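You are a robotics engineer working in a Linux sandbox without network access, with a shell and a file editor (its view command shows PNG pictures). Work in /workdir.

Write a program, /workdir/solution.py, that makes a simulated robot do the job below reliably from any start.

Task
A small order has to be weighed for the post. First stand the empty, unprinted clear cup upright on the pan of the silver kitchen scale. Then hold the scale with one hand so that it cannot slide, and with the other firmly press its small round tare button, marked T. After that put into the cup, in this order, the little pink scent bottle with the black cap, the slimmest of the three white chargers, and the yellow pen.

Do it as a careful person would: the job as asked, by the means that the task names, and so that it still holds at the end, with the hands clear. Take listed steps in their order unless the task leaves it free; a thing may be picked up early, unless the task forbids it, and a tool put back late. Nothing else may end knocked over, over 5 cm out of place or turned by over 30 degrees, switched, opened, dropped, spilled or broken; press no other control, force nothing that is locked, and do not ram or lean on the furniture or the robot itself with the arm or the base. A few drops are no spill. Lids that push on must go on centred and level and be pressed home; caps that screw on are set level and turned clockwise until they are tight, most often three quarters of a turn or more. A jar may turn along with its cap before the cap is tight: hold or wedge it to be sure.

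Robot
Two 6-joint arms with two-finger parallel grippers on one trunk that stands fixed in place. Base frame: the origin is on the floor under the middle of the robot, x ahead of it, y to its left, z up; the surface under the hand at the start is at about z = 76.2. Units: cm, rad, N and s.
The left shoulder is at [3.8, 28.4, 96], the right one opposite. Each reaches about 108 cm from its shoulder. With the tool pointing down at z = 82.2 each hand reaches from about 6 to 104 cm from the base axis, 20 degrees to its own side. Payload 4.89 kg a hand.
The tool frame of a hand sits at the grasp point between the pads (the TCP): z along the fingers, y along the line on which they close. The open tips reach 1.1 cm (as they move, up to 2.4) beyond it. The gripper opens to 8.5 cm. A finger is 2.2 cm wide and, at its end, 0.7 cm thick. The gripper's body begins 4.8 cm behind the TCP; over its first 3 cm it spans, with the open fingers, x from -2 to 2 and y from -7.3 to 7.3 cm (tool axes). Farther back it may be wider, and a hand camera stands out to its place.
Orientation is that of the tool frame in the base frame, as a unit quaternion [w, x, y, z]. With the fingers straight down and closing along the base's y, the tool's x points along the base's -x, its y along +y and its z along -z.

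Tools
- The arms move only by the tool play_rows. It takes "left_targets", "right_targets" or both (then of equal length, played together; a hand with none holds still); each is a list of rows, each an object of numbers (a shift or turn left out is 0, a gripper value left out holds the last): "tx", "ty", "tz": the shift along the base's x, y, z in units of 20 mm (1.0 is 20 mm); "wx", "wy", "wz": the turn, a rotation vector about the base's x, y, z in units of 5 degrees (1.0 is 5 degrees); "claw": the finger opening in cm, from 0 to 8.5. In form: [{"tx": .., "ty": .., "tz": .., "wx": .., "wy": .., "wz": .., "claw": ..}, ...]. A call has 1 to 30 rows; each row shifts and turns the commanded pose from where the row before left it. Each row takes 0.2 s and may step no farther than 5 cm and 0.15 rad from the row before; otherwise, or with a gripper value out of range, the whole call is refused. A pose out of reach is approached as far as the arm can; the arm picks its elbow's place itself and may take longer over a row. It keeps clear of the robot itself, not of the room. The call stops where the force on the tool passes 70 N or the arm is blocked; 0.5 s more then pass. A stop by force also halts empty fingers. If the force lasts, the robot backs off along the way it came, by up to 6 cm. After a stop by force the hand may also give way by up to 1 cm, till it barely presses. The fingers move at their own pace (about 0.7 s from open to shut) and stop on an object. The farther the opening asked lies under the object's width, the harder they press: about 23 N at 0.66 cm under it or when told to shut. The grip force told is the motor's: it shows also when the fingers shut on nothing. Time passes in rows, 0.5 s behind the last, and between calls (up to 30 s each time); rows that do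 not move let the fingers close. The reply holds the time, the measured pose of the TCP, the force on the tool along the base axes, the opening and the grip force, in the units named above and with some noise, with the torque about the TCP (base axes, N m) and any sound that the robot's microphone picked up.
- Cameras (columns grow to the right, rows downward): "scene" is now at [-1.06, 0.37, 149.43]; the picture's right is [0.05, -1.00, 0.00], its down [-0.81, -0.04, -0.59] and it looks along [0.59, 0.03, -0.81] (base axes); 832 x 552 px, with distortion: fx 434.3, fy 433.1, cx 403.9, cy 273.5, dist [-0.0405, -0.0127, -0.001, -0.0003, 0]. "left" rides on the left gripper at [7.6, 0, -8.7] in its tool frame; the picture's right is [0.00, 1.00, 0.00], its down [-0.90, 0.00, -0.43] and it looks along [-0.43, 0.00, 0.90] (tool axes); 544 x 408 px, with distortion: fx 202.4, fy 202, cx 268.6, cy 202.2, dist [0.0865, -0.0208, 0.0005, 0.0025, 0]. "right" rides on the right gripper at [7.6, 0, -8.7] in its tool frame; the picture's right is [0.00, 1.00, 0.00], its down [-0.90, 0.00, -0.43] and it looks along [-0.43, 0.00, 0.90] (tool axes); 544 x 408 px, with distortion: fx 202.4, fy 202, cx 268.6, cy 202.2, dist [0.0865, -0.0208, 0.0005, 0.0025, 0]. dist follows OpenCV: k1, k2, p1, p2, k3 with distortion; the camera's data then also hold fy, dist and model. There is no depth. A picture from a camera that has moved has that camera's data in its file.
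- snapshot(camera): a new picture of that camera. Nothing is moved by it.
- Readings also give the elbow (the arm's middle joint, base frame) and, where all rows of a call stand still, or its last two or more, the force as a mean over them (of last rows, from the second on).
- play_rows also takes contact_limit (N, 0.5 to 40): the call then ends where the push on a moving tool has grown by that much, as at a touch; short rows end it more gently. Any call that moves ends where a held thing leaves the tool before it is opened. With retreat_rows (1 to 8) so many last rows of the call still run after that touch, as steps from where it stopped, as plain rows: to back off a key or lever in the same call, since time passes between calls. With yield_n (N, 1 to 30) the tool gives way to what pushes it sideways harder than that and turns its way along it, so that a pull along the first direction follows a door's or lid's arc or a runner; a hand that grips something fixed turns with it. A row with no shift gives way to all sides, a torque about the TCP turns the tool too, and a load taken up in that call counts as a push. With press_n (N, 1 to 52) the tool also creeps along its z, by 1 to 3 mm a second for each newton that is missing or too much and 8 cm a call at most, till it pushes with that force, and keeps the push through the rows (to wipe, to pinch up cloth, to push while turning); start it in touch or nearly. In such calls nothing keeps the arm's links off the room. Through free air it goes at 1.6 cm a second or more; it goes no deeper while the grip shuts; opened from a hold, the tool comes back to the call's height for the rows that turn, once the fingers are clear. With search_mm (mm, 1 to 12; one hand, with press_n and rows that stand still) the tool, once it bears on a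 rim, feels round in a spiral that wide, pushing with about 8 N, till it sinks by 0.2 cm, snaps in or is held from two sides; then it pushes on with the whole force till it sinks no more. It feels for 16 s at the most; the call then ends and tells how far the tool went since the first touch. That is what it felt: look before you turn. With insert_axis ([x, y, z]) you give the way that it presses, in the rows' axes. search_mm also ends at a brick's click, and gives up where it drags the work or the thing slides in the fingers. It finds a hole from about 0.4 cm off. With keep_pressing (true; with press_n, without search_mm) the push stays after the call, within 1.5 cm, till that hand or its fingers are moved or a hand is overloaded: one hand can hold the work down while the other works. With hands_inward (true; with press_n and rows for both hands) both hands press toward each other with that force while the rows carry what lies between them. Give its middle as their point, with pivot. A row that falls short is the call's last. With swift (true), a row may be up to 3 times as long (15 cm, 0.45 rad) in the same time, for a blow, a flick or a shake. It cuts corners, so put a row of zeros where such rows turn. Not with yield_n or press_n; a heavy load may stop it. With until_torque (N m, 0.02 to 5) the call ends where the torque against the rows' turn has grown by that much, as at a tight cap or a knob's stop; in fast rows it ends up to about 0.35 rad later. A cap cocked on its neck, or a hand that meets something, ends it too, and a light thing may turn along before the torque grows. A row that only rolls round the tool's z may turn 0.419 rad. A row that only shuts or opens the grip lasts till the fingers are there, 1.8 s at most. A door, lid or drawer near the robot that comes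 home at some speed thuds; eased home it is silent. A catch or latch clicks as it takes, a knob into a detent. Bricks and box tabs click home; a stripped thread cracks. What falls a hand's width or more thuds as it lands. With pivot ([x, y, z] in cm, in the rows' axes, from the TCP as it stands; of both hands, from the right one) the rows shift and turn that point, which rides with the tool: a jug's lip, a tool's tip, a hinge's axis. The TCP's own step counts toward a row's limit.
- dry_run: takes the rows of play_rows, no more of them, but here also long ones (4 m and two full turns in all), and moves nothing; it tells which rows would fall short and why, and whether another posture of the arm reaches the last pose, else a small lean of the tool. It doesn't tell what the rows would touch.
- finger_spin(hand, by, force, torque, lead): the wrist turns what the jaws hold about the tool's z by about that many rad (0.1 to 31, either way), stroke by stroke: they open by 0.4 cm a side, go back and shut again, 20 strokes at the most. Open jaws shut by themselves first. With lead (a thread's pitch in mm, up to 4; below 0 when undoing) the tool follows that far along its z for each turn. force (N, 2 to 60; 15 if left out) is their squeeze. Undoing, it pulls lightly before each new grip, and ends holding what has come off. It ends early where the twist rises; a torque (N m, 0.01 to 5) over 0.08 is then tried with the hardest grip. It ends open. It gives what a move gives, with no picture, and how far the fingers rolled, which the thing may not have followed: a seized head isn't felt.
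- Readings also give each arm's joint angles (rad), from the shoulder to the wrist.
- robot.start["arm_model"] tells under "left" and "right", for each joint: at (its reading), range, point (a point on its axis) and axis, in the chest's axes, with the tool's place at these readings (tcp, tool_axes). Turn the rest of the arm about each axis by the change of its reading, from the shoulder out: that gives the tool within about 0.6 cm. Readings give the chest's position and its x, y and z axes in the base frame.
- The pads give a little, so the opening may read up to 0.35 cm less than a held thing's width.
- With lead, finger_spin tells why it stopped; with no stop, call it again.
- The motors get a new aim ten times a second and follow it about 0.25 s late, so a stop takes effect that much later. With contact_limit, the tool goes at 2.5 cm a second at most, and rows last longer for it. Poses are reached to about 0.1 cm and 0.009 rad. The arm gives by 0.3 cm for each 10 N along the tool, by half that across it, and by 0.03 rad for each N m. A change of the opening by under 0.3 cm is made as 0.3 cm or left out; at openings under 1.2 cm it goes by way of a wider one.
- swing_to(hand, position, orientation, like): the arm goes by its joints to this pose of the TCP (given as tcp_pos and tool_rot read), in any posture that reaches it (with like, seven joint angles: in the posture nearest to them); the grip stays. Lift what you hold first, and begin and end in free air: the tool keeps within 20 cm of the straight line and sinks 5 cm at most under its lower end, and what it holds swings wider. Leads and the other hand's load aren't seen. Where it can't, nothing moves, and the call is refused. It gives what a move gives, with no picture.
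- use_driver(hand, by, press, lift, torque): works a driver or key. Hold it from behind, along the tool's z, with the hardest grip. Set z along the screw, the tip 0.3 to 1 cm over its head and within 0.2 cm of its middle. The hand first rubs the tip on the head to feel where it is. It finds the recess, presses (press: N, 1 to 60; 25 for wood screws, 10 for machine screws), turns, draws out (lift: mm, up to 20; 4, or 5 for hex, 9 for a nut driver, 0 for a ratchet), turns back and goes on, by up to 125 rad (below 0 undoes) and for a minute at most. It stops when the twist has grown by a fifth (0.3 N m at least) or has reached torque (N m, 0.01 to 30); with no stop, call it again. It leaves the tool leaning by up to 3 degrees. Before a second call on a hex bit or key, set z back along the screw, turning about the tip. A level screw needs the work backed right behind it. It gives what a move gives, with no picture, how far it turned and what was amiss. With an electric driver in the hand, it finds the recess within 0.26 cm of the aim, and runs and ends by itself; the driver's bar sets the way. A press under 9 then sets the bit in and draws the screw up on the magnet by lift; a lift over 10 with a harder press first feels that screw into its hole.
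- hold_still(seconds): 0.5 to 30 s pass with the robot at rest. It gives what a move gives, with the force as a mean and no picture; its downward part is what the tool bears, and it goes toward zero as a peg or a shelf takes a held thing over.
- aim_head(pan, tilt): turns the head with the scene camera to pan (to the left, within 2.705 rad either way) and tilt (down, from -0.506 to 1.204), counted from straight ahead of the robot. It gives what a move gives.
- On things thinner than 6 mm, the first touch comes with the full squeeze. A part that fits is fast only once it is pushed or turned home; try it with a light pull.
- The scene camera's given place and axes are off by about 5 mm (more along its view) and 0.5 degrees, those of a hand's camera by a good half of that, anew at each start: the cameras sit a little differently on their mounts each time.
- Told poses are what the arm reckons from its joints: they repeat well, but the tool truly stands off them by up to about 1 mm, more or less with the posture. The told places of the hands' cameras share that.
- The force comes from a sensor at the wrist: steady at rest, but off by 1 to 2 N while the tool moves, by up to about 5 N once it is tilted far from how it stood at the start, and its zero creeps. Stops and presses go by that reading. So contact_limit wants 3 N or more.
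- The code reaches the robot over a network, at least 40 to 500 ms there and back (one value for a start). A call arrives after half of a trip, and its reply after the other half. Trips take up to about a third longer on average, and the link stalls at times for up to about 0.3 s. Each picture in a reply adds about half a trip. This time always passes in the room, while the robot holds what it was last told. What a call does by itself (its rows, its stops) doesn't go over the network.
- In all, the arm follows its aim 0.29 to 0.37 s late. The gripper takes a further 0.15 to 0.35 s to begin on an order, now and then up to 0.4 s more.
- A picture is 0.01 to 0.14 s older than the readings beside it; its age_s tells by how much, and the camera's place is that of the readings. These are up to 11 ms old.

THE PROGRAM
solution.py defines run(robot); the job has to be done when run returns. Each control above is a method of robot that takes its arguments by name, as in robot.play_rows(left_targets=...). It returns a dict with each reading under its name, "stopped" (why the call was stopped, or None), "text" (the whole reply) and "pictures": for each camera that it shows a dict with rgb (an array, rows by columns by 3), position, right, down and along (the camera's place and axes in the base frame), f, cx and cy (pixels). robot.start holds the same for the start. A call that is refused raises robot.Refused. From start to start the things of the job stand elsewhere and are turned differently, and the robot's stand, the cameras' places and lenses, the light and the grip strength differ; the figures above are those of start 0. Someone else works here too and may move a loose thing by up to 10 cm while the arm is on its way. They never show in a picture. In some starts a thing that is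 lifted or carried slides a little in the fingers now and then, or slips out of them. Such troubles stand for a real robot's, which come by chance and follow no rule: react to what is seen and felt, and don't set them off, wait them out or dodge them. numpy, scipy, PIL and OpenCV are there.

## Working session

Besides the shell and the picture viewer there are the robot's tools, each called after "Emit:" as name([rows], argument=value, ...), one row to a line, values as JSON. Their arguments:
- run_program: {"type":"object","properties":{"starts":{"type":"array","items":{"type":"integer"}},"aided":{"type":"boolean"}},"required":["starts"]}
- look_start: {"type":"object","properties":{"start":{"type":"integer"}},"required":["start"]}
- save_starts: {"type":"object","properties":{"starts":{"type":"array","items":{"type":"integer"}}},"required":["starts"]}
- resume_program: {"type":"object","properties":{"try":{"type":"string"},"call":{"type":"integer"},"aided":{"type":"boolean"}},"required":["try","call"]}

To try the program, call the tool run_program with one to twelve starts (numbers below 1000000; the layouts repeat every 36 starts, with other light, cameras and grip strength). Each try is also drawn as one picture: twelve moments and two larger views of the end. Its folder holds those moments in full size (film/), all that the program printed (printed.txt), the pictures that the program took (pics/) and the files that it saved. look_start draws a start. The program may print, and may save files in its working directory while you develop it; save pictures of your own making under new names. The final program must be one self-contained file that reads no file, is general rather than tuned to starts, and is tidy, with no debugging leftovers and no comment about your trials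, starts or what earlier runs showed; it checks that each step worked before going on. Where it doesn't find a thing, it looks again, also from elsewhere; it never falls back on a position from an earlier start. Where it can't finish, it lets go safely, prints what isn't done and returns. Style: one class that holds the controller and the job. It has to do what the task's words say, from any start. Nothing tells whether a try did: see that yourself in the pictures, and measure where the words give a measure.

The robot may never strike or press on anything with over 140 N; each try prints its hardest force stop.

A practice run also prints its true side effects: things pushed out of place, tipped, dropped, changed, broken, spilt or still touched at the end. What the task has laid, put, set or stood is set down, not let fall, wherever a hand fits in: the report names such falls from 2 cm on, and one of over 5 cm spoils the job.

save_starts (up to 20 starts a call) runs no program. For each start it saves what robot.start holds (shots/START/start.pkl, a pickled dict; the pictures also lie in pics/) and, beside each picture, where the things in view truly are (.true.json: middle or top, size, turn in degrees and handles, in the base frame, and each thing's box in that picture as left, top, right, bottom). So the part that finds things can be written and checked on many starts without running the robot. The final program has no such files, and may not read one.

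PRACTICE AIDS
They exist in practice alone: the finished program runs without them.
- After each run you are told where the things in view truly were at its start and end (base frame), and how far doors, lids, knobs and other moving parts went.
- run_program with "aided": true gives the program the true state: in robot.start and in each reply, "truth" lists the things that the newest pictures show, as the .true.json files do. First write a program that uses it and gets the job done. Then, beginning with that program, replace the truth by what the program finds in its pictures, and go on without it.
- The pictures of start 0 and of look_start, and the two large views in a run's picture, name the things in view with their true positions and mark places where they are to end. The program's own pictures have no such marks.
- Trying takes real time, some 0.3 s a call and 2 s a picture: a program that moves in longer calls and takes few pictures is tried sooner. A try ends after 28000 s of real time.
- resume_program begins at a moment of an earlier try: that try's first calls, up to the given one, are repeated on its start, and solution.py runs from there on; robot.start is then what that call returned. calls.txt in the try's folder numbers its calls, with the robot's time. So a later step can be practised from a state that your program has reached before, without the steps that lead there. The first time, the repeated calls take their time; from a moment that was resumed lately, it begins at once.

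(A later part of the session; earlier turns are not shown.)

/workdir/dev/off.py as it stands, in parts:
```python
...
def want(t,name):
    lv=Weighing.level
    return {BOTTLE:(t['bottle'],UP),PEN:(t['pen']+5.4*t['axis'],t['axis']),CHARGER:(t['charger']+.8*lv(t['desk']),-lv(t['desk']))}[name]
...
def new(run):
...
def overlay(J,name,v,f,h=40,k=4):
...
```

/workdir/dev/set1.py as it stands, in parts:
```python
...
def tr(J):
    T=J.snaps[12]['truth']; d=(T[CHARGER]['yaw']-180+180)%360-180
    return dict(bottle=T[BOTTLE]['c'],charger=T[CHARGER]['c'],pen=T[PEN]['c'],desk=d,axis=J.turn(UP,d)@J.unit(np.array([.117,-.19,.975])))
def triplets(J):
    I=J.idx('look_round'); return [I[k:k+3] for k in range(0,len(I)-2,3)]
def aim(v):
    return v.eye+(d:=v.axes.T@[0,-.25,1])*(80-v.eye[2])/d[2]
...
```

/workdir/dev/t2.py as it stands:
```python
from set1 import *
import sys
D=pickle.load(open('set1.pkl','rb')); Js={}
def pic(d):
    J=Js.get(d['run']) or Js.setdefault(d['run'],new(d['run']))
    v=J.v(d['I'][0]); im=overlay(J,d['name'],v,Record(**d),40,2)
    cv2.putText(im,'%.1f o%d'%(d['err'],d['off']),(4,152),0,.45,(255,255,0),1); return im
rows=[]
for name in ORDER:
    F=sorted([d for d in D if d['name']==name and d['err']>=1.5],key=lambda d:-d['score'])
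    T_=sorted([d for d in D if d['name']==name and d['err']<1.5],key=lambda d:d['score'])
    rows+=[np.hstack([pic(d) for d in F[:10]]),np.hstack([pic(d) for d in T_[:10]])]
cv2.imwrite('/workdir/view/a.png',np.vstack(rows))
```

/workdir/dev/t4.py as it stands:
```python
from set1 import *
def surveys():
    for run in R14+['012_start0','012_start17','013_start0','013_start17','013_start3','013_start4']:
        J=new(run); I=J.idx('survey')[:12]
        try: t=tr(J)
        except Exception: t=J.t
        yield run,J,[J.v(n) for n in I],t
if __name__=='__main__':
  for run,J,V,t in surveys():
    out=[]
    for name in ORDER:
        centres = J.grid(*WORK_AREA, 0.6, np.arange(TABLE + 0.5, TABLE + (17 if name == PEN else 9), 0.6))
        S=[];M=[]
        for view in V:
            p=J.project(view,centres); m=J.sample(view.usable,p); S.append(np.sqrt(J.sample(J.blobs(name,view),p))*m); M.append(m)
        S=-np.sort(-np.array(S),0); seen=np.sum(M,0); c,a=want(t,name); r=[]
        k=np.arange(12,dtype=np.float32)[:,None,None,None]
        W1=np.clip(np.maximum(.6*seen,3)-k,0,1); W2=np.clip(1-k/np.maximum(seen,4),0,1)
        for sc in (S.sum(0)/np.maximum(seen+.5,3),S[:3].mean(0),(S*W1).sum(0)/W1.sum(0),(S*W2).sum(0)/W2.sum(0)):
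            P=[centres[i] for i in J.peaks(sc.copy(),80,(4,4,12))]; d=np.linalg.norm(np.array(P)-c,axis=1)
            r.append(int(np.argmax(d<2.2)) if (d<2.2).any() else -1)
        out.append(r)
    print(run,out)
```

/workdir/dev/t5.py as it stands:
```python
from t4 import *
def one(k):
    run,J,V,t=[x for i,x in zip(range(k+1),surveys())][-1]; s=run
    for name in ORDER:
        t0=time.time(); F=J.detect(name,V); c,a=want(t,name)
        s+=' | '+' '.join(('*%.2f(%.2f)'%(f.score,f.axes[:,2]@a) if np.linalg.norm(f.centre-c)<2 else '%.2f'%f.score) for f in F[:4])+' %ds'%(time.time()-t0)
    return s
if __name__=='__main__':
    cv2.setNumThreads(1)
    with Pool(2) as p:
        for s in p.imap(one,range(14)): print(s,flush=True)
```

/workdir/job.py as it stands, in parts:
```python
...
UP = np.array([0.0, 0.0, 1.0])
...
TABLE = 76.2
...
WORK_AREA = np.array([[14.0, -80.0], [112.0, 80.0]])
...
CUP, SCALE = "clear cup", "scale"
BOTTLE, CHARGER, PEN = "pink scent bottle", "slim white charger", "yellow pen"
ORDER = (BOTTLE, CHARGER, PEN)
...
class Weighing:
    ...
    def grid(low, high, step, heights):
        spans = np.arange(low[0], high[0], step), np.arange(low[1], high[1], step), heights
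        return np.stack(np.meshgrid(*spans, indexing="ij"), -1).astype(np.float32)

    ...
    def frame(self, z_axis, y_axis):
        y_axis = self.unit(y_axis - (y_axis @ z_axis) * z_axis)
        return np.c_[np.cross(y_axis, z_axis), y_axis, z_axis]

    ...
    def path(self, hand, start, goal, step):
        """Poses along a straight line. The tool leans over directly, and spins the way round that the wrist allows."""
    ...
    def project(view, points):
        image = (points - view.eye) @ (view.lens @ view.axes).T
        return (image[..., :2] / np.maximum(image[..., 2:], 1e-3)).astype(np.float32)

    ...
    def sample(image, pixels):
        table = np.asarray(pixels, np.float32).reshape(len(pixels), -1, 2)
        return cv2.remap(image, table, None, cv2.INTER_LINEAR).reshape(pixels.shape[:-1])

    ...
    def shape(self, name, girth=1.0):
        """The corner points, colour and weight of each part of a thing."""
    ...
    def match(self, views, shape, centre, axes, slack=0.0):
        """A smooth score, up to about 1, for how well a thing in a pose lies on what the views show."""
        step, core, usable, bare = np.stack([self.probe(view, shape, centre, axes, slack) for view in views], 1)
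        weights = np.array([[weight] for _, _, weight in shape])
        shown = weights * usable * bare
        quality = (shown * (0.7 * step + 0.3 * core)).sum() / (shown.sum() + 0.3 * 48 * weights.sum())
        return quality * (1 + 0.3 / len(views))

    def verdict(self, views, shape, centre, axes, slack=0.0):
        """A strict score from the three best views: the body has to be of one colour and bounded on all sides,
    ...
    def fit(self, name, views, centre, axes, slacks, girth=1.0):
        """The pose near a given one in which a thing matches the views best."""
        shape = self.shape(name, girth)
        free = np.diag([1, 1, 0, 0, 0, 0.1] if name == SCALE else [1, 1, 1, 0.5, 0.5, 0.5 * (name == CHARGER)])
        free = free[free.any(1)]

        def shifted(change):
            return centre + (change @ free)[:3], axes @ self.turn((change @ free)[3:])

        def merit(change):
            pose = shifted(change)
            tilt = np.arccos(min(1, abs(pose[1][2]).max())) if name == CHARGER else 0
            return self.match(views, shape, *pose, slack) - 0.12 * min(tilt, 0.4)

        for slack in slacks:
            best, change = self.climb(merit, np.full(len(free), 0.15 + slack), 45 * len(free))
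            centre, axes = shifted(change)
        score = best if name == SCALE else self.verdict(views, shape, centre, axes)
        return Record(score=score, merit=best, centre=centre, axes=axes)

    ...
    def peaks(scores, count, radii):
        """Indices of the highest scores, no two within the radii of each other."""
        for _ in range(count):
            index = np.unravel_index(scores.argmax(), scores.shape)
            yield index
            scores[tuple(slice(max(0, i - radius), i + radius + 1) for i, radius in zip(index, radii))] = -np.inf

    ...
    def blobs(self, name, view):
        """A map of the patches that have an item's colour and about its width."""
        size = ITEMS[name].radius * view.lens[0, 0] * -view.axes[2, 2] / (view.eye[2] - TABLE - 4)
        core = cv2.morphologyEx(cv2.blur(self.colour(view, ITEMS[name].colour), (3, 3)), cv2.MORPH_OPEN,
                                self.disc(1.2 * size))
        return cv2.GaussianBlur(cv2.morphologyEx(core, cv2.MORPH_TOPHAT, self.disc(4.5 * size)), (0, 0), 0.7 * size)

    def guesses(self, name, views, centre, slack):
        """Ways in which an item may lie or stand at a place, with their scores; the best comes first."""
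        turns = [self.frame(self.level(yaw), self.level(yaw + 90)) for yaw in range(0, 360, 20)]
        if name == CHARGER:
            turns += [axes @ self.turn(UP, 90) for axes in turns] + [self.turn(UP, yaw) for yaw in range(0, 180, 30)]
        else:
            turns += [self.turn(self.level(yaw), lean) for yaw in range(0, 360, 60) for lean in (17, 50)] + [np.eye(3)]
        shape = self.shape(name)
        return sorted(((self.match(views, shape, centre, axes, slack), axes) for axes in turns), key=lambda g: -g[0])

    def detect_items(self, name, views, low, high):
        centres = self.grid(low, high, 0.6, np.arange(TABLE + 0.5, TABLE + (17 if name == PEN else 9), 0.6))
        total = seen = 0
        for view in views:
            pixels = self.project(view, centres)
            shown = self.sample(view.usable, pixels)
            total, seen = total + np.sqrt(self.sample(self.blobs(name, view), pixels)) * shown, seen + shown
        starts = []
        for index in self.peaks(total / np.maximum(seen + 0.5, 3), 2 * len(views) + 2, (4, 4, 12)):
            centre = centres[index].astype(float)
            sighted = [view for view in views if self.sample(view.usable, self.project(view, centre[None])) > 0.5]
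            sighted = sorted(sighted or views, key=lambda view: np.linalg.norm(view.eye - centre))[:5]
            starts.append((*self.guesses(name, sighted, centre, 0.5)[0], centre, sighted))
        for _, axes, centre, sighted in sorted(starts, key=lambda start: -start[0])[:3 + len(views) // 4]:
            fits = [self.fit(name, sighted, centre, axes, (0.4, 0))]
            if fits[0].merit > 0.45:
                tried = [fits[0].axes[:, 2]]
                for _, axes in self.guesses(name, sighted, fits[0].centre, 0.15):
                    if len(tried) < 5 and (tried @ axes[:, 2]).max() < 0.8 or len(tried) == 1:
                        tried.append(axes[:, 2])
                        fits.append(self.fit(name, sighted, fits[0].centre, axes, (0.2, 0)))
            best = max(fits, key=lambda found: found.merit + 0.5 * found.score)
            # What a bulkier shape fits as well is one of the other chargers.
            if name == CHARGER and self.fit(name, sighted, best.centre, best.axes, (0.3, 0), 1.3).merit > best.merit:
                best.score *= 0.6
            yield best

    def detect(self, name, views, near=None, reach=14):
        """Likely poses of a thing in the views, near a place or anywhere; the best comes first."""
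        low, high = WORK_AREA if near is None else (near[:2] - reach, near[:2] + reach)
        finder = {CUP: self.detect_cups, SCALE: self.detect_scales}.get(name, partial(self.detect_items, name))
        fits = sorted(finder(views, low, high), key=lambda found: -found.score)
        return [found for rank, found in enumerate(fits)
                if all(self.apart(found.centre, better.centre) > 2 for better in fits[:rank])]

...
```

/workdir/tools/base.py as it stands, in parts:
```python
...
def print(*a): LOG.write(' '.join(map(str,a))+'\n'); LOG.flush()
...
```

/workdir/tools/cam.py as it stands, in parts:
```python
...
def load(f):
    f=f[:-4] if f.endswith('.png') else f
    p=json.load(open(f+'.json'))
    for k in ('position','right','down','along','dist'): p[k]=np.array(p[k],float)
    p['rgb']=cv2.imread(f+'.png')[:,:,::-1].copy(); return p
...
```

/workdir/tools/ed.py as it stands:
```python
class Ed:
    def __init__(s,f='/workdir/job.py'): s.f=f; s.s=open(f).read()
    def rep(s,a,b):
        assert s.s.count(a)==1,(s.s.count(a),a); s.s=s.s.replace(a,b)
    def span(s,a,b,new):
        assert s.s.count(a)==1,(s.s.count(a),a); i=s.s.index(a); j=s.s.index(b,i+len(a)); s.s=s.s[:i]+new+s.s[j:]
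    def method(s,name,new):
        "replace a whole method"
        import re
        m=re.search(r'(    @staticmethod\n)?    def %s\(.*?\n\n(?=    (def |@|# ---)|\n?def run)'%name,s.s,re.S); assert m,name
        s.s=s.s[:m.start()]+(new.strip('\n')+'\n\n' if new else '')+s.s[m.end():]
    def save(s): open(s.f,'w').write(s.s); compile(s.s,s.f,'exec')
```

```bash
cd /workdir/dev && cat > t6.py <<'E'
from t4 import *
rows=[]
for run,name in (('014_start1004',PEN),('013_start0',PEN),('014_start1025',CHARGER)):
    J=new(run); V=[J.v(n) for n in J.idx('survey')[:12]]
    try: t=tr(J)
    except Exception: t=J.t
    c,a=want(t,name); centres = J.grid(*WORK_AREA, 0.6, np.arange(TABLE + 0.5, TABLE + (17 if name == PEN else 9), 0.6))
    total=seen=0
    for view in V:
        p=J.project(view,centres); m=J.sample(view.usable,p); total=total+np.sqrt(J.sample(J.blobs(name,view),p))*m; seen=seen+m
    sc=total/np.maximum(seen+.5,3); s0=sc.copy(); print(run,name,c)
    for k,i in enumerate(J.peaks(sc,10,(4,4,12))):
        p=centres[i].astype(float); S=[v for v in V if J.sample(v.usable,J.project(v,p[None]))>.5]; S=sorted(S,key=lambda v:np.linalg.norm(v.eye-p))[:5]
        g=J.guesses(name,S,p,.5)[0]; f=J.fit(name,S,p,g[1],(.4,0))
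        print('  ',p,'%.2f n%d guess %.2f'%(s0[i],len(S),g[0]),g[1][:,2],'fit %.2f %.2f'%(f.merit,f.score),f.centre,f.axes[:,2])
        if np.linalg.norm(p-c)<2.2:
            ft=J.fit(name,S,c,J.frame(a,np.cross(UP,a)),(0.1,0)); print('      from truth %.2f %.2f'%(ft.merit,ft.score), J.fit(name,S,ft.centre,ft.axes,(.3,0),1.3).merit)
            rows.append(np.hstack([overlay(J,name,v,ft,25,5) for v in (S+S)[:5]]))
cv2.imwrite('/workdir/view/a.png',np.vstack(rows))
E
python t6.py
```

```text
014_start1004 yellow pen [98.13 28.87 89.66]
   [98.  29.2 88.1] 0.76 n5 guess 0.52 [-0.25 -0.15  0.96] fit 0.71 0.62 [98.13 28.92 89.7 ] [ 0.08 -0.19  0.98]
      from truth 0.71 0.62 0.7293596747233553
   [95.  -0.2 83.9] 0.67 n5 guess 0.66 [-0.66 -0.38  0.64] fit 0.59 0.30 [94.89  0.33 83.77] [-0.62 -0.45  0.64]
   [94.4 -3.2 85.1] 0.67 n5 guess 0.63 [-0.66  0.38  0.64] fit 0.59 0.37 [94.88 -2.98 84.7 ] [-0.69  0.56  0.46]
   [93.2  2.8 84.5] 0.58 n5 guess 0.58 [-0.5   0.87  0.  ] fit 0.56 0.29 [94.48  0.27 84.24] [-0.75  0.48  0.46]
   [90.8 -6.8 85.7] 0.56 n5 guess 0.54 [-0.66 -0.38  0.64] fit 0.49 0.20 [91.13 -7.08 85.62] [-0.61 -0.66  0.43]
   [97.4 -4.4 82.7] 0.55 n5 guess 0.61 [-0.66 -0.38  0.64] fit 0.59 0.29 [95.91 -3.53 83.99] [-0.71 -0.26  0.65]
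   [92.  -0.2 86.3] 0.55 n5 guess 0.51 [-0.66 -0.38  0.64] fit 0.60 0.27 [94.89  0.1  83.82] [-0.75 -0.06  0.66]
   [ 93.8 -14.   83.9] 0.55 n5 guess 0.43 [-0.66 -0.38  0.64] fit 0.55 0.20 [ 93.42 -12.75  83.72] [-0.59 -0.41  0.7 ]
   [91.4 -3.2 87.5] 0.53 n5 guess 0.47 [-0.66 -0.38  0.64] fit 0.49 0.30 [93.18 -4.4  86.39] [-0.79  0.03  0.62]
   [ 92.6 -11.   84.5] 0.52 n5 guess 0.58 [-0.17  0.98  0.  ] fit 0.52 0.20 [ 91.99 -10.7   84.81] [-0.18  0.98 -0.05]
013_start0 yellow pen [93.13 28.87 89.66]
   [93.2 28.6 91.1] 0.77 n5 guess 0.53 [-0.25 -0.15  0.96] fit 0.81 0.85 [93.18 28.95 89.44] [ 0.08 -0.18  0.98]
      from truth 0.81 0.85 0.787369402594163
   [86.  -6.8 85.7] 0.62 n5 guess 0.52 [-0.66 -0.38  0.64] fit 0.50 0.24 [86.14 -7.86 85.56] [-0.4  -0.83  0.39]
   [ 88.4 -13.4  83.9] 0.62 n5 guess 0.63 [-0.66  0.38  0.64] fit 0.59 0.22 [ 87.81 -12.76  84.41] [-0.58  0.68  0.44]
   [ 87.8 -10.4  83.9] 0.60 n5 guess 0.62 [-0.17  0.98  0.  ] fit 0.56 0.27 [ 87.74 -11.69  84.3 ] [-0.19  0.98 -0.  ]
   [89.6 -3.2 85.1] 0.58 n5 guess 0.65 [-0.66  0.38  0.64] fit 0.57 0.32 [90.19 -3.26 84.6 ] [-0.71  0.38  0.59]
   [78.8  4.  78.5] 0.57 n5 guess 0.31 [1. 0. 0.] fit 0.38 0.21 [80.83  4.16 78.77] [0.98 0.14 0.16]
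   [89.   0.4 84.5] 0.57 n5 guess 0.58 [-0.66  0.38  0.64] fit 0.52 0.19 [89.52  0.39 84.09] [-0.73  0.06  0.68]
   [ 91.4 -13.4  83.3] 0.54 n5 guess 0.34 [-0.94 -0.34  0.  ] fit 0.36 0.13 [ 90.82 -13.54  83.75] [-0.82 -0.54  0.21]
   [86.6 -3.2 87.5] 0.51 n5 guess 0.39 [-0.66 -0.38  0.64] fit 0.55 0.36 [90.35 -3.89 84.6 ] [-0.33 -0.82  0.47]
   [82.4 -3.8 91.7] 0.50 n5 guess 0.42 [-0.66 -0.38  0.64] fit 0.42 0.24 [82.69 -4.1  91.76] [-0.64 -0.29  0.71]
014_start1025 slim white charger [71.67 20.97 79.6 ]
   [72.2 21.4 80.3] 0.71 n5 guess 0.55 [-0.77 -0.64  0.  ] fit 0.79 0.81 [71.73 20.88 79.62] [-0.71 -0.71 -0.  ]
      from truth 0.79 0.81 0.5495669730834852
   [103.4  -7.4  78.5] 0.69 n5 guess 0.62 [-0.5   0.87  0.  ] fit 0.60 0.26 [103.08  -6.72  78.23] [-0.59  0.8   0.  ]
   [106.4  -9.8  77.9] 0.67 n5 guess 0.60 [-0.5   0.87  0.  ] fit 0.59 0.25 [106.52 -10.12  78.24] [-0.58  0.82  0.  ]
   [100.4  -6.2  80.3] 0.65 n5 guess 0.52 [-0.5   0.87  0.  ] fit 0.60 0.27 [102.52  -6.21  78.34] [-0.59  0.81  0.  ]
   [107.6  47.8  83.9] 0.63 n5 guess 0.49 [0. 0. 1.] fit 0.48 0.21 [107.69  47.94  84.58] [ 0.03 -0.    1.  ]
   [108.2 -12.8  78.5] 0.63 n5 guess 0.58 [-0.5  -0.87  0.  ] fit 0.56 0.25 [108.13 -12.93  78.42] [-0.51 -0.86  0.02]
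   [99.2 -9.2 82.7] 0.61 n5 guess 0.29 [ 0.94 -0.34  0.  ] fit 0.31 0.11 [99.96 -9.43 82.03] [ 0.93 -0.36 -0.  ]
   [103.4 -10.4  80.9] 0.61 n5 guess 0.40 [ 0.17 -0.98  0.  ] fit 0.58 0.24 [106.83 -11.43  78.9 ] [ 0.74 -0.68 -0.  ]
   [110.6  49.6  82.7] 0.60 n5 guess 0.50 [-0.17 -0.98  0.  ] fit 0.50 0.25 [110.42  49.45  83.17] [-0.19 -0.98 -0.  ]
   [72.8 16.6 80.3] 0.60 n5 guess 0.42 [-0.77 -0.64  0.  ] fit 0.42 0.11 [73.13 16.22 79.59] [-0.59 -0.8  -0.03]
```

View /workdir/view/a.png

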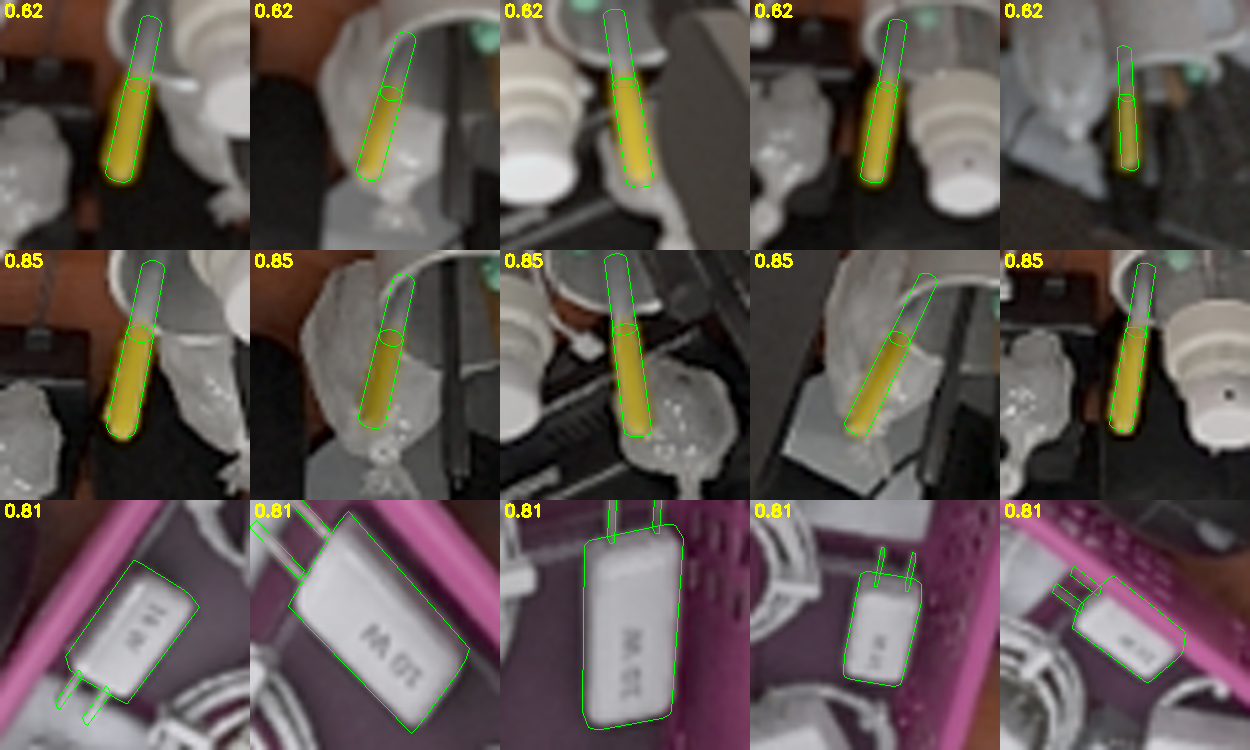

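```bash
cd /workdir && python - <<'E'
import sys; sys.path.insert(0,'tools')
from ed import Ed
e=Ed()
e.span('''        starts = []
        for index in self.peaks(total''','''    def detect(self, name, views, near''','''        rough = []
        for index in self.peaks(total / np.maximum(seen + 0.5, 3), 5 + len(views) // 3, (4, 4, 12)):
            centre = centres[index].astype(float)
            sighted = [view for view in views if self.sample(view.usable, self.project(view, centre[None])) > 0.5]
            sighted = sorted(sighted or views, key=lambda view: np.linalg.norm(view.eye - centre))[:5]
            rough.append(self.fit(name, sighted, centre, self.guesses(name, sighted, centre, 0.5)[0], (0.4, 0)))
        for best in sorted(rough, key=lambda found: -found.score)[:3]:
            if best.score > 0.2:
                fits = [self.fit(name, best.views, best.centre, axes, (0.2, 0))
                        for axes in self.guesses(name, best.views, best.centre, 0.15)]
                best = max([best] + fits, key=lambda found: found.merit + 0.5 * found.score)
            # What a bulkier shape fits as well is one of the other chargers.
            if name == CHARGER and self.fit(name, best.views, best.centre, best.axes, (0.3, 0), 1.3).merit > best.merit:
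                best.score *= 0.6
            yield best

''')
e.rep('''        """Ways in which an item may lie or stand at a place, with their scores; the best comes first."""''','''        """Four distinct ways in which an item may lie or stand at a place; the best comes first."""''')
e.rep('''        shape = self.shape(name)
        return sorted(((self.match(views, shape, centre, axes, slack), axes) for axes in turns), key=lambda g: -g[0])
''','''        shape, chosen = self.shape(name), []
        for axes in sorted(turns, key=lambda axes: -self.match(views, shape, centre, axes, slack)):
            if all(abs(axes[2, 0] - other[2, 0]) > 0.9 or axes[:, 2] @ other[:, 2] < 0.8 for other in chosen):
                chosen.append(axes)
        return chosen[:4]
''')
e.rep("score = best if name == SCALE else self.verdict(views, shape, centre, axes)\n        return Record(score=score, merit=best, centre=centre, axes=axes)","score = best if name == SCALE else self.verdict(views, shape, centre, axes, 0.2)\n        return Record(score=score, merit=best, centre=centre, axes=axes, views=views)")
e.save()
E
cd dev; sed -i "s/else '%.2f'%f.score)/else '%.2f@%d'%(f.score,np.linalg.norm(f.centre-c)))/" t5.py; export OMP_NUM_THREADS=1 OPENBLAS_NUM_THREADS=1; time python t5.py
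```

```text
014_start1001 | *0.65(1.00) 6s | *0.72(1.00) 0.38@47 0.34@40 7s | *0.51(0.99) 0.32@31 5s
014_start1002 | *0.70(1.00) 6s | *0.70(1.00) 0.70@48 7s | *0.66(1.00) 0.30@41 0.25@41 5s
014_start1004 | *0.74(1.00) 7s | *0.76(1.00) 0.46@47 7s | *0.62(1.00) 0.45@32 6s
014_start1013 | *0.67(1.00) 0.15@23 6s | *0.70(1.00) 0.65@50 0.37@47 7s | *0.75(1.00) 0.32@31 0.24@37 5s
014_start1019 | *0.68(1.00) 6s | *0.70(1.00) 0.35@48 7s | *0.51(1.00) 0.41@39 5s
014_start1024 | *0.75(1.00) 6s | *0.75(1.00) 0.44@47 0.40@42 7s | *0.44(1.00) 0.37@28 5s
014_start1025 | *0.78(1.00) 0.37@3 7s | *0.81(1.00) 0.28@41 9s | *0.69(1.00) 0.44@28 0.34@28 5s
014_start1061 | *0.75(1.00) 0.16@9 5s | *0.78(1.00) 0.31@45 8s | *0.55(1.00) 0.41@30 0.38@29 6s
012_start0 | *0.70(1.00) 0.32@3 7s | *0.77(1.00) 0.59@48 8s | *0.85(1.00) 0.43@32 6s
012_start17 | *0.76(1.00) 6s | *0.82(1.00) 0.28@47 10s | *0.65(1.00) 0.38@30 0.38@28 5s
013_start0 | *0.69(1.00) 5s | *0.79(1.00) 0.60@50 8s | *0.85(1.00) 0.42@32 6s
013_start17 | *0.76(1.00) 9s | *0.81(1.00) 0.27@41 0.26@48 9s | *0.65(1.00) 0.49@28 0.38@30 5s
013_start3 | *0.70(1.00) 7s | *0.72(1.00) 0.52@37 0.44@47 7s | *0.74(1.00) 0.41@39 0.39@41 5s
013_start4 | *0.69(1.00) 0.15@24 7s | *0.76(1.00) 0.54@49 7s | *0.60(1.00) 0.40@29 0.37@31 6s
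real	2m41.133s
user	5m8.674s
sys	0m3.557s
```

```bash
cd /workdir/dev; export OMP_NUM_THREADS=1 OPENBLAS_NUM_THREADS=1; nohup python set1.py > set1.out 2>&1 &
sleep 570; cat /workdir/dev/set1.out
```

```text
pink scent bottle
 true [0.01 0.07 0.13 0.13 0.15 0.15 0.16 0.21 0.25 0.28 0.54 0.58 0.58 0.6  0.61 0.65 0.67 0.68 0.68 0.69 0.69 0.69 0.7  0.71 0.72 0.74 0.75 0.75 0.75 0.75 0.76 0.76 0.76 0.77 0.78 0.78 0.79 0.81 0.81
 0.82 0.83 0.84]
 false [0.5  0.44 0.32 0.31 0.29 0.28 0.28 0.27 0.26 0.21 0.21 0.2  0.2  0.2  0.19 0.19 0.18 0.18 0.18 0.16 0.16 0.15 0.15 0.15 0.14 0.13 0.11 0.11 0.11 0.11]
slim white charger
 true [0.51 0.67 0.8  0.81 0.81 0.81 0.82 0.82 0.82 0.83 0.83 0.83 0.83 0.84 0.84 0.84]
 false [0.54 0.52 0.48 0.48 0.47 0.47 0.47 0.46 0.45 0.45 0.44 0.44 0.44 0.44 0.43 0.43 0.43 0.42 0.42 0.42 0.42 0.41 0.41 0.41 0.41 0.41 0.41 0.4  0.4  0.4 ]
yellow pen
 true [0.18 0.51 0.51 0.52 0.53 0.56 0.57 0.59 0.59 0.59 0.61 0.62 0.64 0.67 0.68 0.72 0.72 0.73 0.76 0.77 0.78 0.78 0.79 0.82 0.82 0.84 0.84 0.86 0.88 0.89 0.89 0.9  0.91 0.91 0.91]
 false [0.68 0.61 0.61 0.61 0.6  0.58 0.56 0.52 0.52 0.52 0.5  0.5  0.49 0.49 0.48 0.45 0.45 0.44 0.44 0.43 0.42 0.42 0.42 0.42 0.41 0.4  0.4  0.4  0.4  0.38]
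```

```bash
cd /workdir/dev && python t2.py && python - <<'E'
from set1 import *
D=pickle.load(open('set1.pkl','rb'))
for name in ORDER:
    print(name,'aimed:',[(d['run'][-4:],round(d['score'],2),round(float(d['err']),1),round(float(d['dot']),2)) for d in D if d['name']==name and d['err']<3 and d['off']<7.5])
E
```

```text
pink scent bottle aimed: [('1001', np.float64(0.76), 0.2, 1.0), ('1001', np.float64(0.83), 0.1, 1.0), ('1002', np.float64(0.75), 0.4, 1.0), ('1002', np.float64(0.84), 0.3, 1.0), ('1004', np.float64(0.75), 0.2, 1.0), ('1004', np.float64(0.77), 0.2, 1.0), ('1013', np.float64(0.68), 0.8, 1.0), ('1013', np.float64(0.75), 0.5, 1.0), ('1019', np.float64(0.71), 0.5, 1.0), ('1019', np.float64(0.76), 0.1, 1.0), ('1024', np.float64(0.78), 0.2, 1.0), ('1024', np.float64(0.81), 0.1, 1.0), ('1025', np.float64(0.81), 0.2, 1.0), ('1025', np.float64(0.74), 0.1, 1.0), ('1061', np.float64(0.82), 0.7, 1.0), ('1061', np.float64(0.69), 0.5, 1.0)]
slim white charger aimed: [('1001', np.float64(0.81), 0.3, 1.0), ('1001', np.float64(0.83), 0.2, 1.0), ('1002', np.float64(0.84), 0.2, 1.0), ('1002', np.float64(0.84), 0.3, 1.0), ('1004', np.float64(0.82), 0.2, 1.0), ('1004', np.float64(0.83), 0.1, 1.0), ('1013', np.float64(0.83), 0.3, 1.0), ('1013', np.float64(0.84), 0.5, 1.0), ('1019', np.float64(0.8), 0.5, 1.0), ('1019', np.float64(0.81), 0.3, 1.0), ('1024', np.float64(0.82), 0.1, 1.0), ('1024', np.float64(0.82), 0.2, 1.0), ('1025', np.float64(0.67), 1.4, 0.91), ('1025', np.float64(0.83), 0.2, 1.0), ('1061', np.float64(0.51), 1.2, -0.8), ('1061', np.float64(0.81), 0.4, 1.0)]
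yellow pen aimed: [('1001', np.float64(0.56), 0.1, 1.0), ('1001', np.float64(0.77), 0.4, 1.0), ('1002', np.float64(0.78), 0.2, 1.0), ('1002', np.float64(0.72), 0.3, 1.0), ('1002', np.float64(0.89), 0.3, 1.0), ('1004', np.float64(0.72), 0.3, 1.0), ('1004', np.float64(0.84), 0.2, 1.0), ('1013', np.float64(0.76), 0.6, 1.0), ('1013', np.float64(0.82), 0.6, 1.0), ('1013', np.float64(0.84), 0.5, 1.0), ('1019', np.float64(0.62), 0.4, 1.0), ('1019', np.float64(0.78), 0.1, 1.0), ('1019', np.float64(0.86), 0.5, 1.0), ('1024', np.float64(0.53), 0.2, 1.0), ('1024', np.float64(0.79), 0.4, 1.0), ('1025', np.float64(0.91), 0.1, 1.0), ('1025', np.float64(0.88), 0.1, 1.0), ('1061', np.float64(0.91), 0.3, 1.0), ('1061', np.float64(0.89), 0.1, 1.0), ('1061', np.float64(0.9), 0.2, 1.0)]
```

View /workdir/view/a.png

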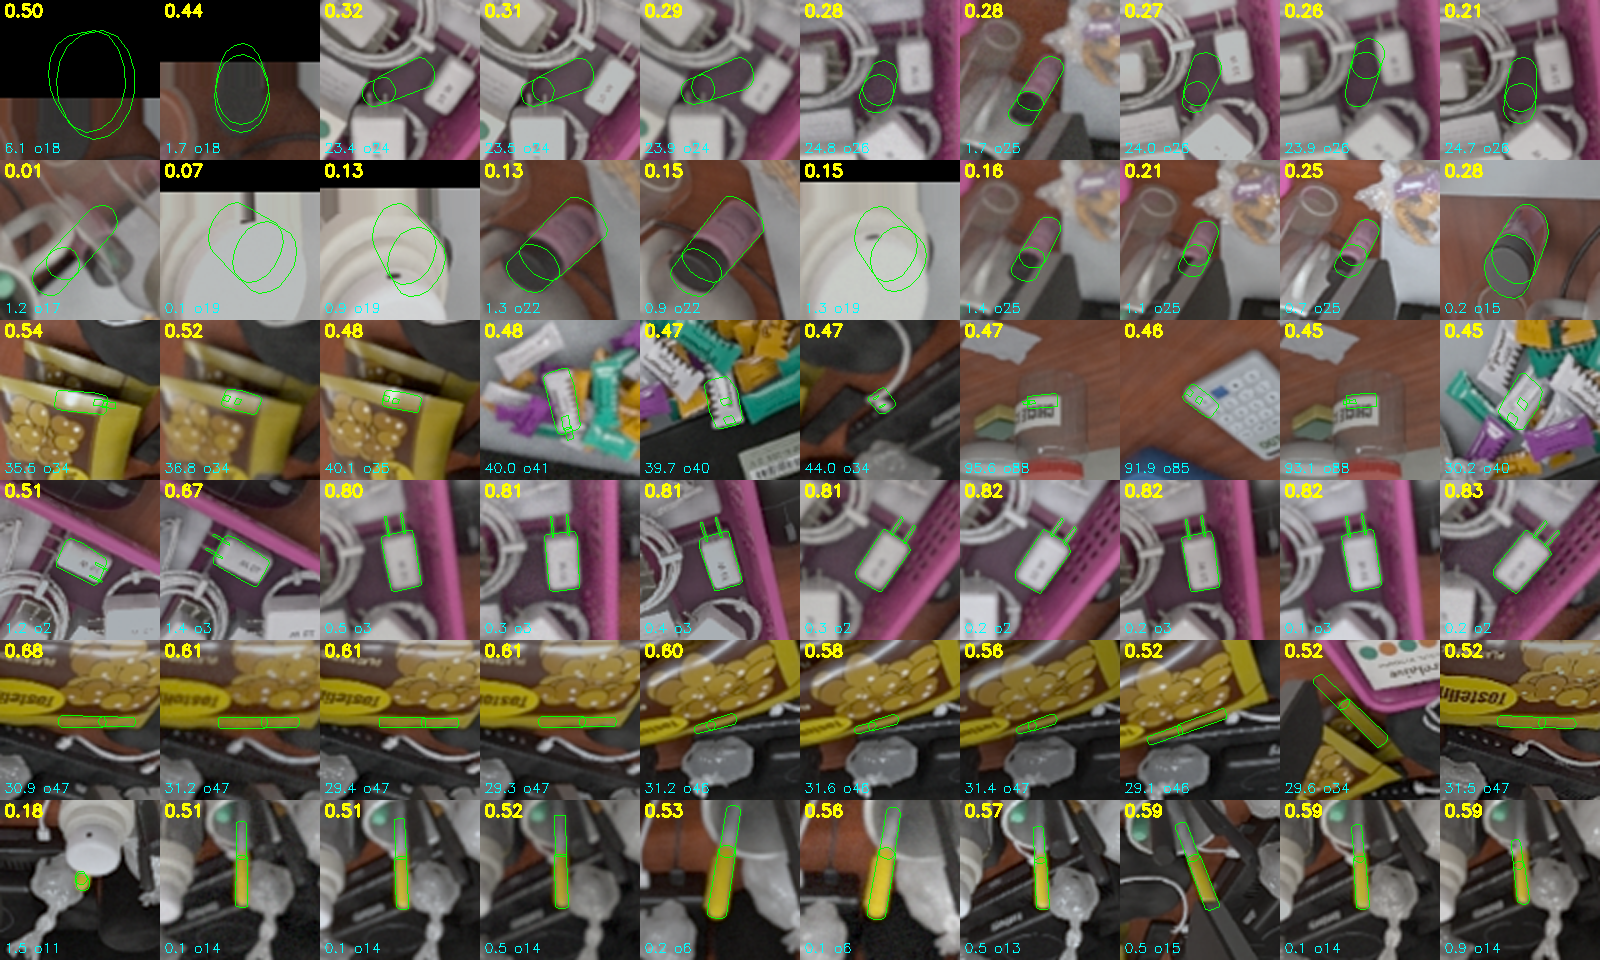

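```bash
cd /workdir && python - <<'E'
import sys; sys.path.insert(0,'tools')
from ed import Ed
e=Ed()
e.rep("* np.clip(1.5 * green - 0.9, 0, 1)),","* np.clip((green - 0.7) / 1.7, 0, 1)),")
e.save()
E
cd dev; cat > t7.py <<'E'
from set1 import *
import sys
D=pickle.load(open('set1.pkl','rb'))
name={'b':BOTTLE,'c':CHARGER,'p':PEN}[sys.argv[1]]
K=sorted({(d['run'],tuple(d['I'])) for d in D if d['name']==name and (d['err']<3 and d['off']<7.5 or d['err']>4 and d['score']>float(sys.argv[2]))})
def one(k):
    J=new(k[0]); V=[J.v(n) for n in k[1]]; c,a=want(tr(J),name); t0=time.time()
    f=J.detect(name,V,aim(V[0]),16)[0]; e=np.linalg.norm(f.centre-c)
    return e>4,'%s %.2f/%.2f e%.1f d%.2f'%(k[0][-4:],f.score,f.merit,e,f.axes[:,2]@a)
if __name__=='__main__':
    cv2.setNumThreads(1)
    with Pool(2) as p: R=p.map(one,K)
    print('true ',' | '.join(s for b,s in R if not b)); print('false',' | '.join(s[:14] for b,s in R if b))
E
export OMP_NUM_THREADS=1 OPENBLAS_NUM_THREADS=1; time python t7.py p 0.42
cat > t8.py <<'E'
from set1 import *
for run in ('014_start1025','014_start1061'):
    J=new(run); c,a=want(tr(J),CHARGER); V=[J.v(n) for n in triplets(J)[5]]
    fit=J.fit
    def f2(name,views,centre,axes,sl,*g):
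        f=fit(name,views,centre,axes,sl,*g)
        if np.linalg.norm(centre-c)<4: print('  ',centre-c,axes[:,2],axes[2,0].round(1),sl,'->',f.centre-c,f.axes[:,2],f.axes[2,0].round(1),'%.2f %.2f'%(f.merit,f.score))
        return f
    J.fit=f2; print(run,a); J.detect(CHARGER,V,aim(V[0]),16); f2(CHARGER,V,c,J.frame(a,np.cross(UP,a)),(0.1,0))
E
python t8.py
```

```text
true  1001 0.81/0.78 e0.1 d1.00 | 1001 0.78/0.80 e0.2 d1.00 | 1002 0.83/0.83 e0.2 d1.00 | 1002 0.78/0.75 e0.2 d1.00 | 1002 0.89/0.84 e0.3 d1.00 | 1004 0.77/0.81 e0.1 d1.00 | 1004 0.82/0.80 e0.2 d1.00 | 1013 0.82/0.81 e0.7 d1.00 | 1013 0.83/0.77 e0.5 d1.00 | 1013 0.83/0.80 e0.6 d1.00 | 1019 0.78/0.80 e0.2 d1.00 | 1019 0.76/0.74 e0.2 d1.00 | 1019 0.86/0.81 e0.2 d1.00 | 1024 0.67/0.74 e0.1 d1.00 | 1024 0.74/0.76 e0.2 d1.00 | 1025 0.86/0.79 e0.1 d1.00 | 1025 0.91/0.82 e0.1 d1.00 | 1061 0.78/0.75 e0.5 d1.00 | 1061 0.86/0.82 e0.2 d1.00 | 1061 0.74/0.73 e0.5 d1.00
false 1001 0.51/0.68 | 1002 0.44/0.66 | 1004 0.48/0.66 | 1004 0.39/0.59 | 1013 0.35/0.70 | 1013 0.44/0.60 | 1019 0.48/0.69 | 1024 0.45/0.64 | 1025 0.06/0.28 | 1025 0.46/0.65 | 1061 0.45/0.65 | 1061 0.62/0.64 | 1061 0.44/0.64
014_start1025 [-0.71 -0.71 -0.  ]
   [-0.61 -0.3   1.3 ] [-0.77 -0.64  0.  ] -1.0 (0.4, 0) -> [ 0.45 -0.3  -0.36] [-0.75 -0.66  0.03] -1.0 0.68 0.51
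   [ 2.39 -0.3  -2.9 ] [-0.5  -0.87  0.  ] -0.0 (0.4, 0) -> [ 1.37 -0.55 -1.91] [-0.67 -0.74  0.08] 0.1 0.67 0.52
   [ 1.37 -0.55 -1.91] [-0.77 -0.64  0.  ] -1.0 (0.2, 0) -> [ 0.85 -0.4  -1.03] [-0.8  -0.49  0.34] -0.8 0.70 0.67
   [ 1.37 -0.55 -1.91] [0.77 0.64 0.  ] -0.0 (0.2, 0) -> [ 1.14 -0.56 -1.64] [ 0.72  0.69 -0.04] -0.1 0.64 0.44
   [ 1.37 -0.55 -1.91] [-0.77 -0.64  0.  ] -0.0 (0.2, 0) -> [ 1.15 -0.51 -1.39] [-0.67 -0.73  0.11] 0.2 0.68 0.55
   [ 1.37 -0.55 -1.91] [0.77 0.64 0.  ] -1.0 (0.2, 0) -> [ 0.61 -0.36 -0.45] [ 0.76  0.39 -0.53] -0.7 0.69 0.58
   [ 0.85 -0.4  -1.03] [-0.8  -0.49  0.34] -0.8 (0.3, 0) -> [ 0.99 -0.34 -1.7 ] [-0.76 -0.53  0.38] -0.9 0.56 0.37
   [ 0.45 -0.3  -0.36] [-0.77 -0.64  0.  ] -1.0 (0.2, 0) -> [ 0.38 -0.3  -0.24] [-0.75 -0.65  0.05] -1.0 0.68 0.52
   [ 0.45 -0.3  -0.36] [0.77 0.64 0.  ] -0.0 (0.2, 0) -> [ 0.42 -0.31 -0.26] [0.7  0.71 0.01] -0.0 0.65 0.45
   [ 0.45 -0.3  -0.36] [-0.77 -0.64  0.  ] -0.0 (0.2, 0) -> [ 0.45 -0.35 -0.23] [-0.64 -0.77  0.01] 0.3 0.70 0.59
   [ 0.45 -0.3  -0.36] [0.77 0.64 0.  ] -1.0 (0.2, 0) -> [ 0.53 -0.31 -0.28] [ 0.76  0.38 -0.53] -0.7 0.70 0.59
   [ 0.53 -0.31 -0.28] [ 0.76  0.38 -0.53] -0.7 (0.3, 0) -> [ 0.56 -0.5  -0.2 ] [ 0.75  0.29 -0.6 ] -0.7 0.49 0.21
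   [0. 0. 0.] [-0.71 -0.71 -0.  ] -1.0 (0.1, 0) -> [ 0.31 -0.27 -0.09] [-0.75 -0.66  0.04] -1.0 0.68 0.51
014_start1061 [-0.71 -0.71 -0.  ]
   [ 0.11 -0.62  0.1 ] [-0.77 -0.64  0.  ] -1.0 (0.4, 0) -> [ 0.47 -0.52 -0.47] [-0.75 -0.66  0.02] -1.0 0.66 0.48
   [ 0.47 -0.52 -0.47] [-0.77 -0.64  0.  ] -1.0 (0.2, 0) -> [ 0.54 -0.53 -0.58] [-0.75 -0.66  0.01] -1.0 0.66 0.49
   [ 0.47 -0.52 -0.47] [0.77 0.64 0.  ] -0.0 (0.2, 0) -> [ 0.56 -0.45 -0.36] [ 0.72  0.69 -0.02] -0.1 0.63 0.43
   [ 0.47 -0.52 -0.47] [-0.77 -0.64  0.  ] -0.0 (0.2, 0) -> [ 0.59 -0.49 -0.49] [-0.7  -0.72 -0.  ] -0.0 0.61 0.39
   [ 0.47 -0.52 -0.47] [0.77 0.64 0.  ] -1.0 (0.2, 0) -> [ 0.87 -0.46 -0.74] [ 0.77  0.36 -0.53] -0.7 0.67 0.51
   [ 0.87 -0.46 -0.74] [ 0.77  0.36 -0.53] -0.7 (0.3, 0) -> [ 0.06  0.03 -0.23] [ 0.8   0.21 -0.56] -0.6 0.55 0.26
   [-0.85  0.08  1.33] [0.5  0.87 0.  ] -1.0 (0.2, 0) -> [-0.75  0.18  1.11] [ 0.58  0.82 -0.  ] -1.0 0.46 0.18
   [-0.85  0.08  1.33] [-0.94 -0.34  0.  ] -0.0 (0.2, 0) -> [-0.84  0.1   1.12] [-0.93 -0.34 -0.09] 0.2 0.44 0.18
   [-0.85  0.08  1.33] [0.94 0.34 0.  ] -0.0 (0.2, 0) -> [-0.27 -0.03  1.35] [0.63 0.75 0.2 ] -0.3 0.59 0.38
   [-0.85  0.08  1.33] [0.17 0.98 0.  ] -0.0 (0.2, 0) -> [-0.62  0.33  1.34] [ 0.3   0.95 -0.01] -0.0 0.45 0.18
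   [-0.27 -0.03  1.35] [0.63 0.75 0.2 ] -0.3 (0.3, 0) -> [ 0.78 -0.28 -0.32] [0.6  0.75 0.3 ] -0.5 0.57 0.35
   [0. 0. 0.] [-0.71 -0.71 -0.  ] -1.0 (0.1, 0) -> [ 0.48 -0.5  -0.36] [-0.74 -0.67 -0.04] -0.9 0.67 0.62
real	0m57.884s
user	1m46.420s
sys	0m0.486s
```

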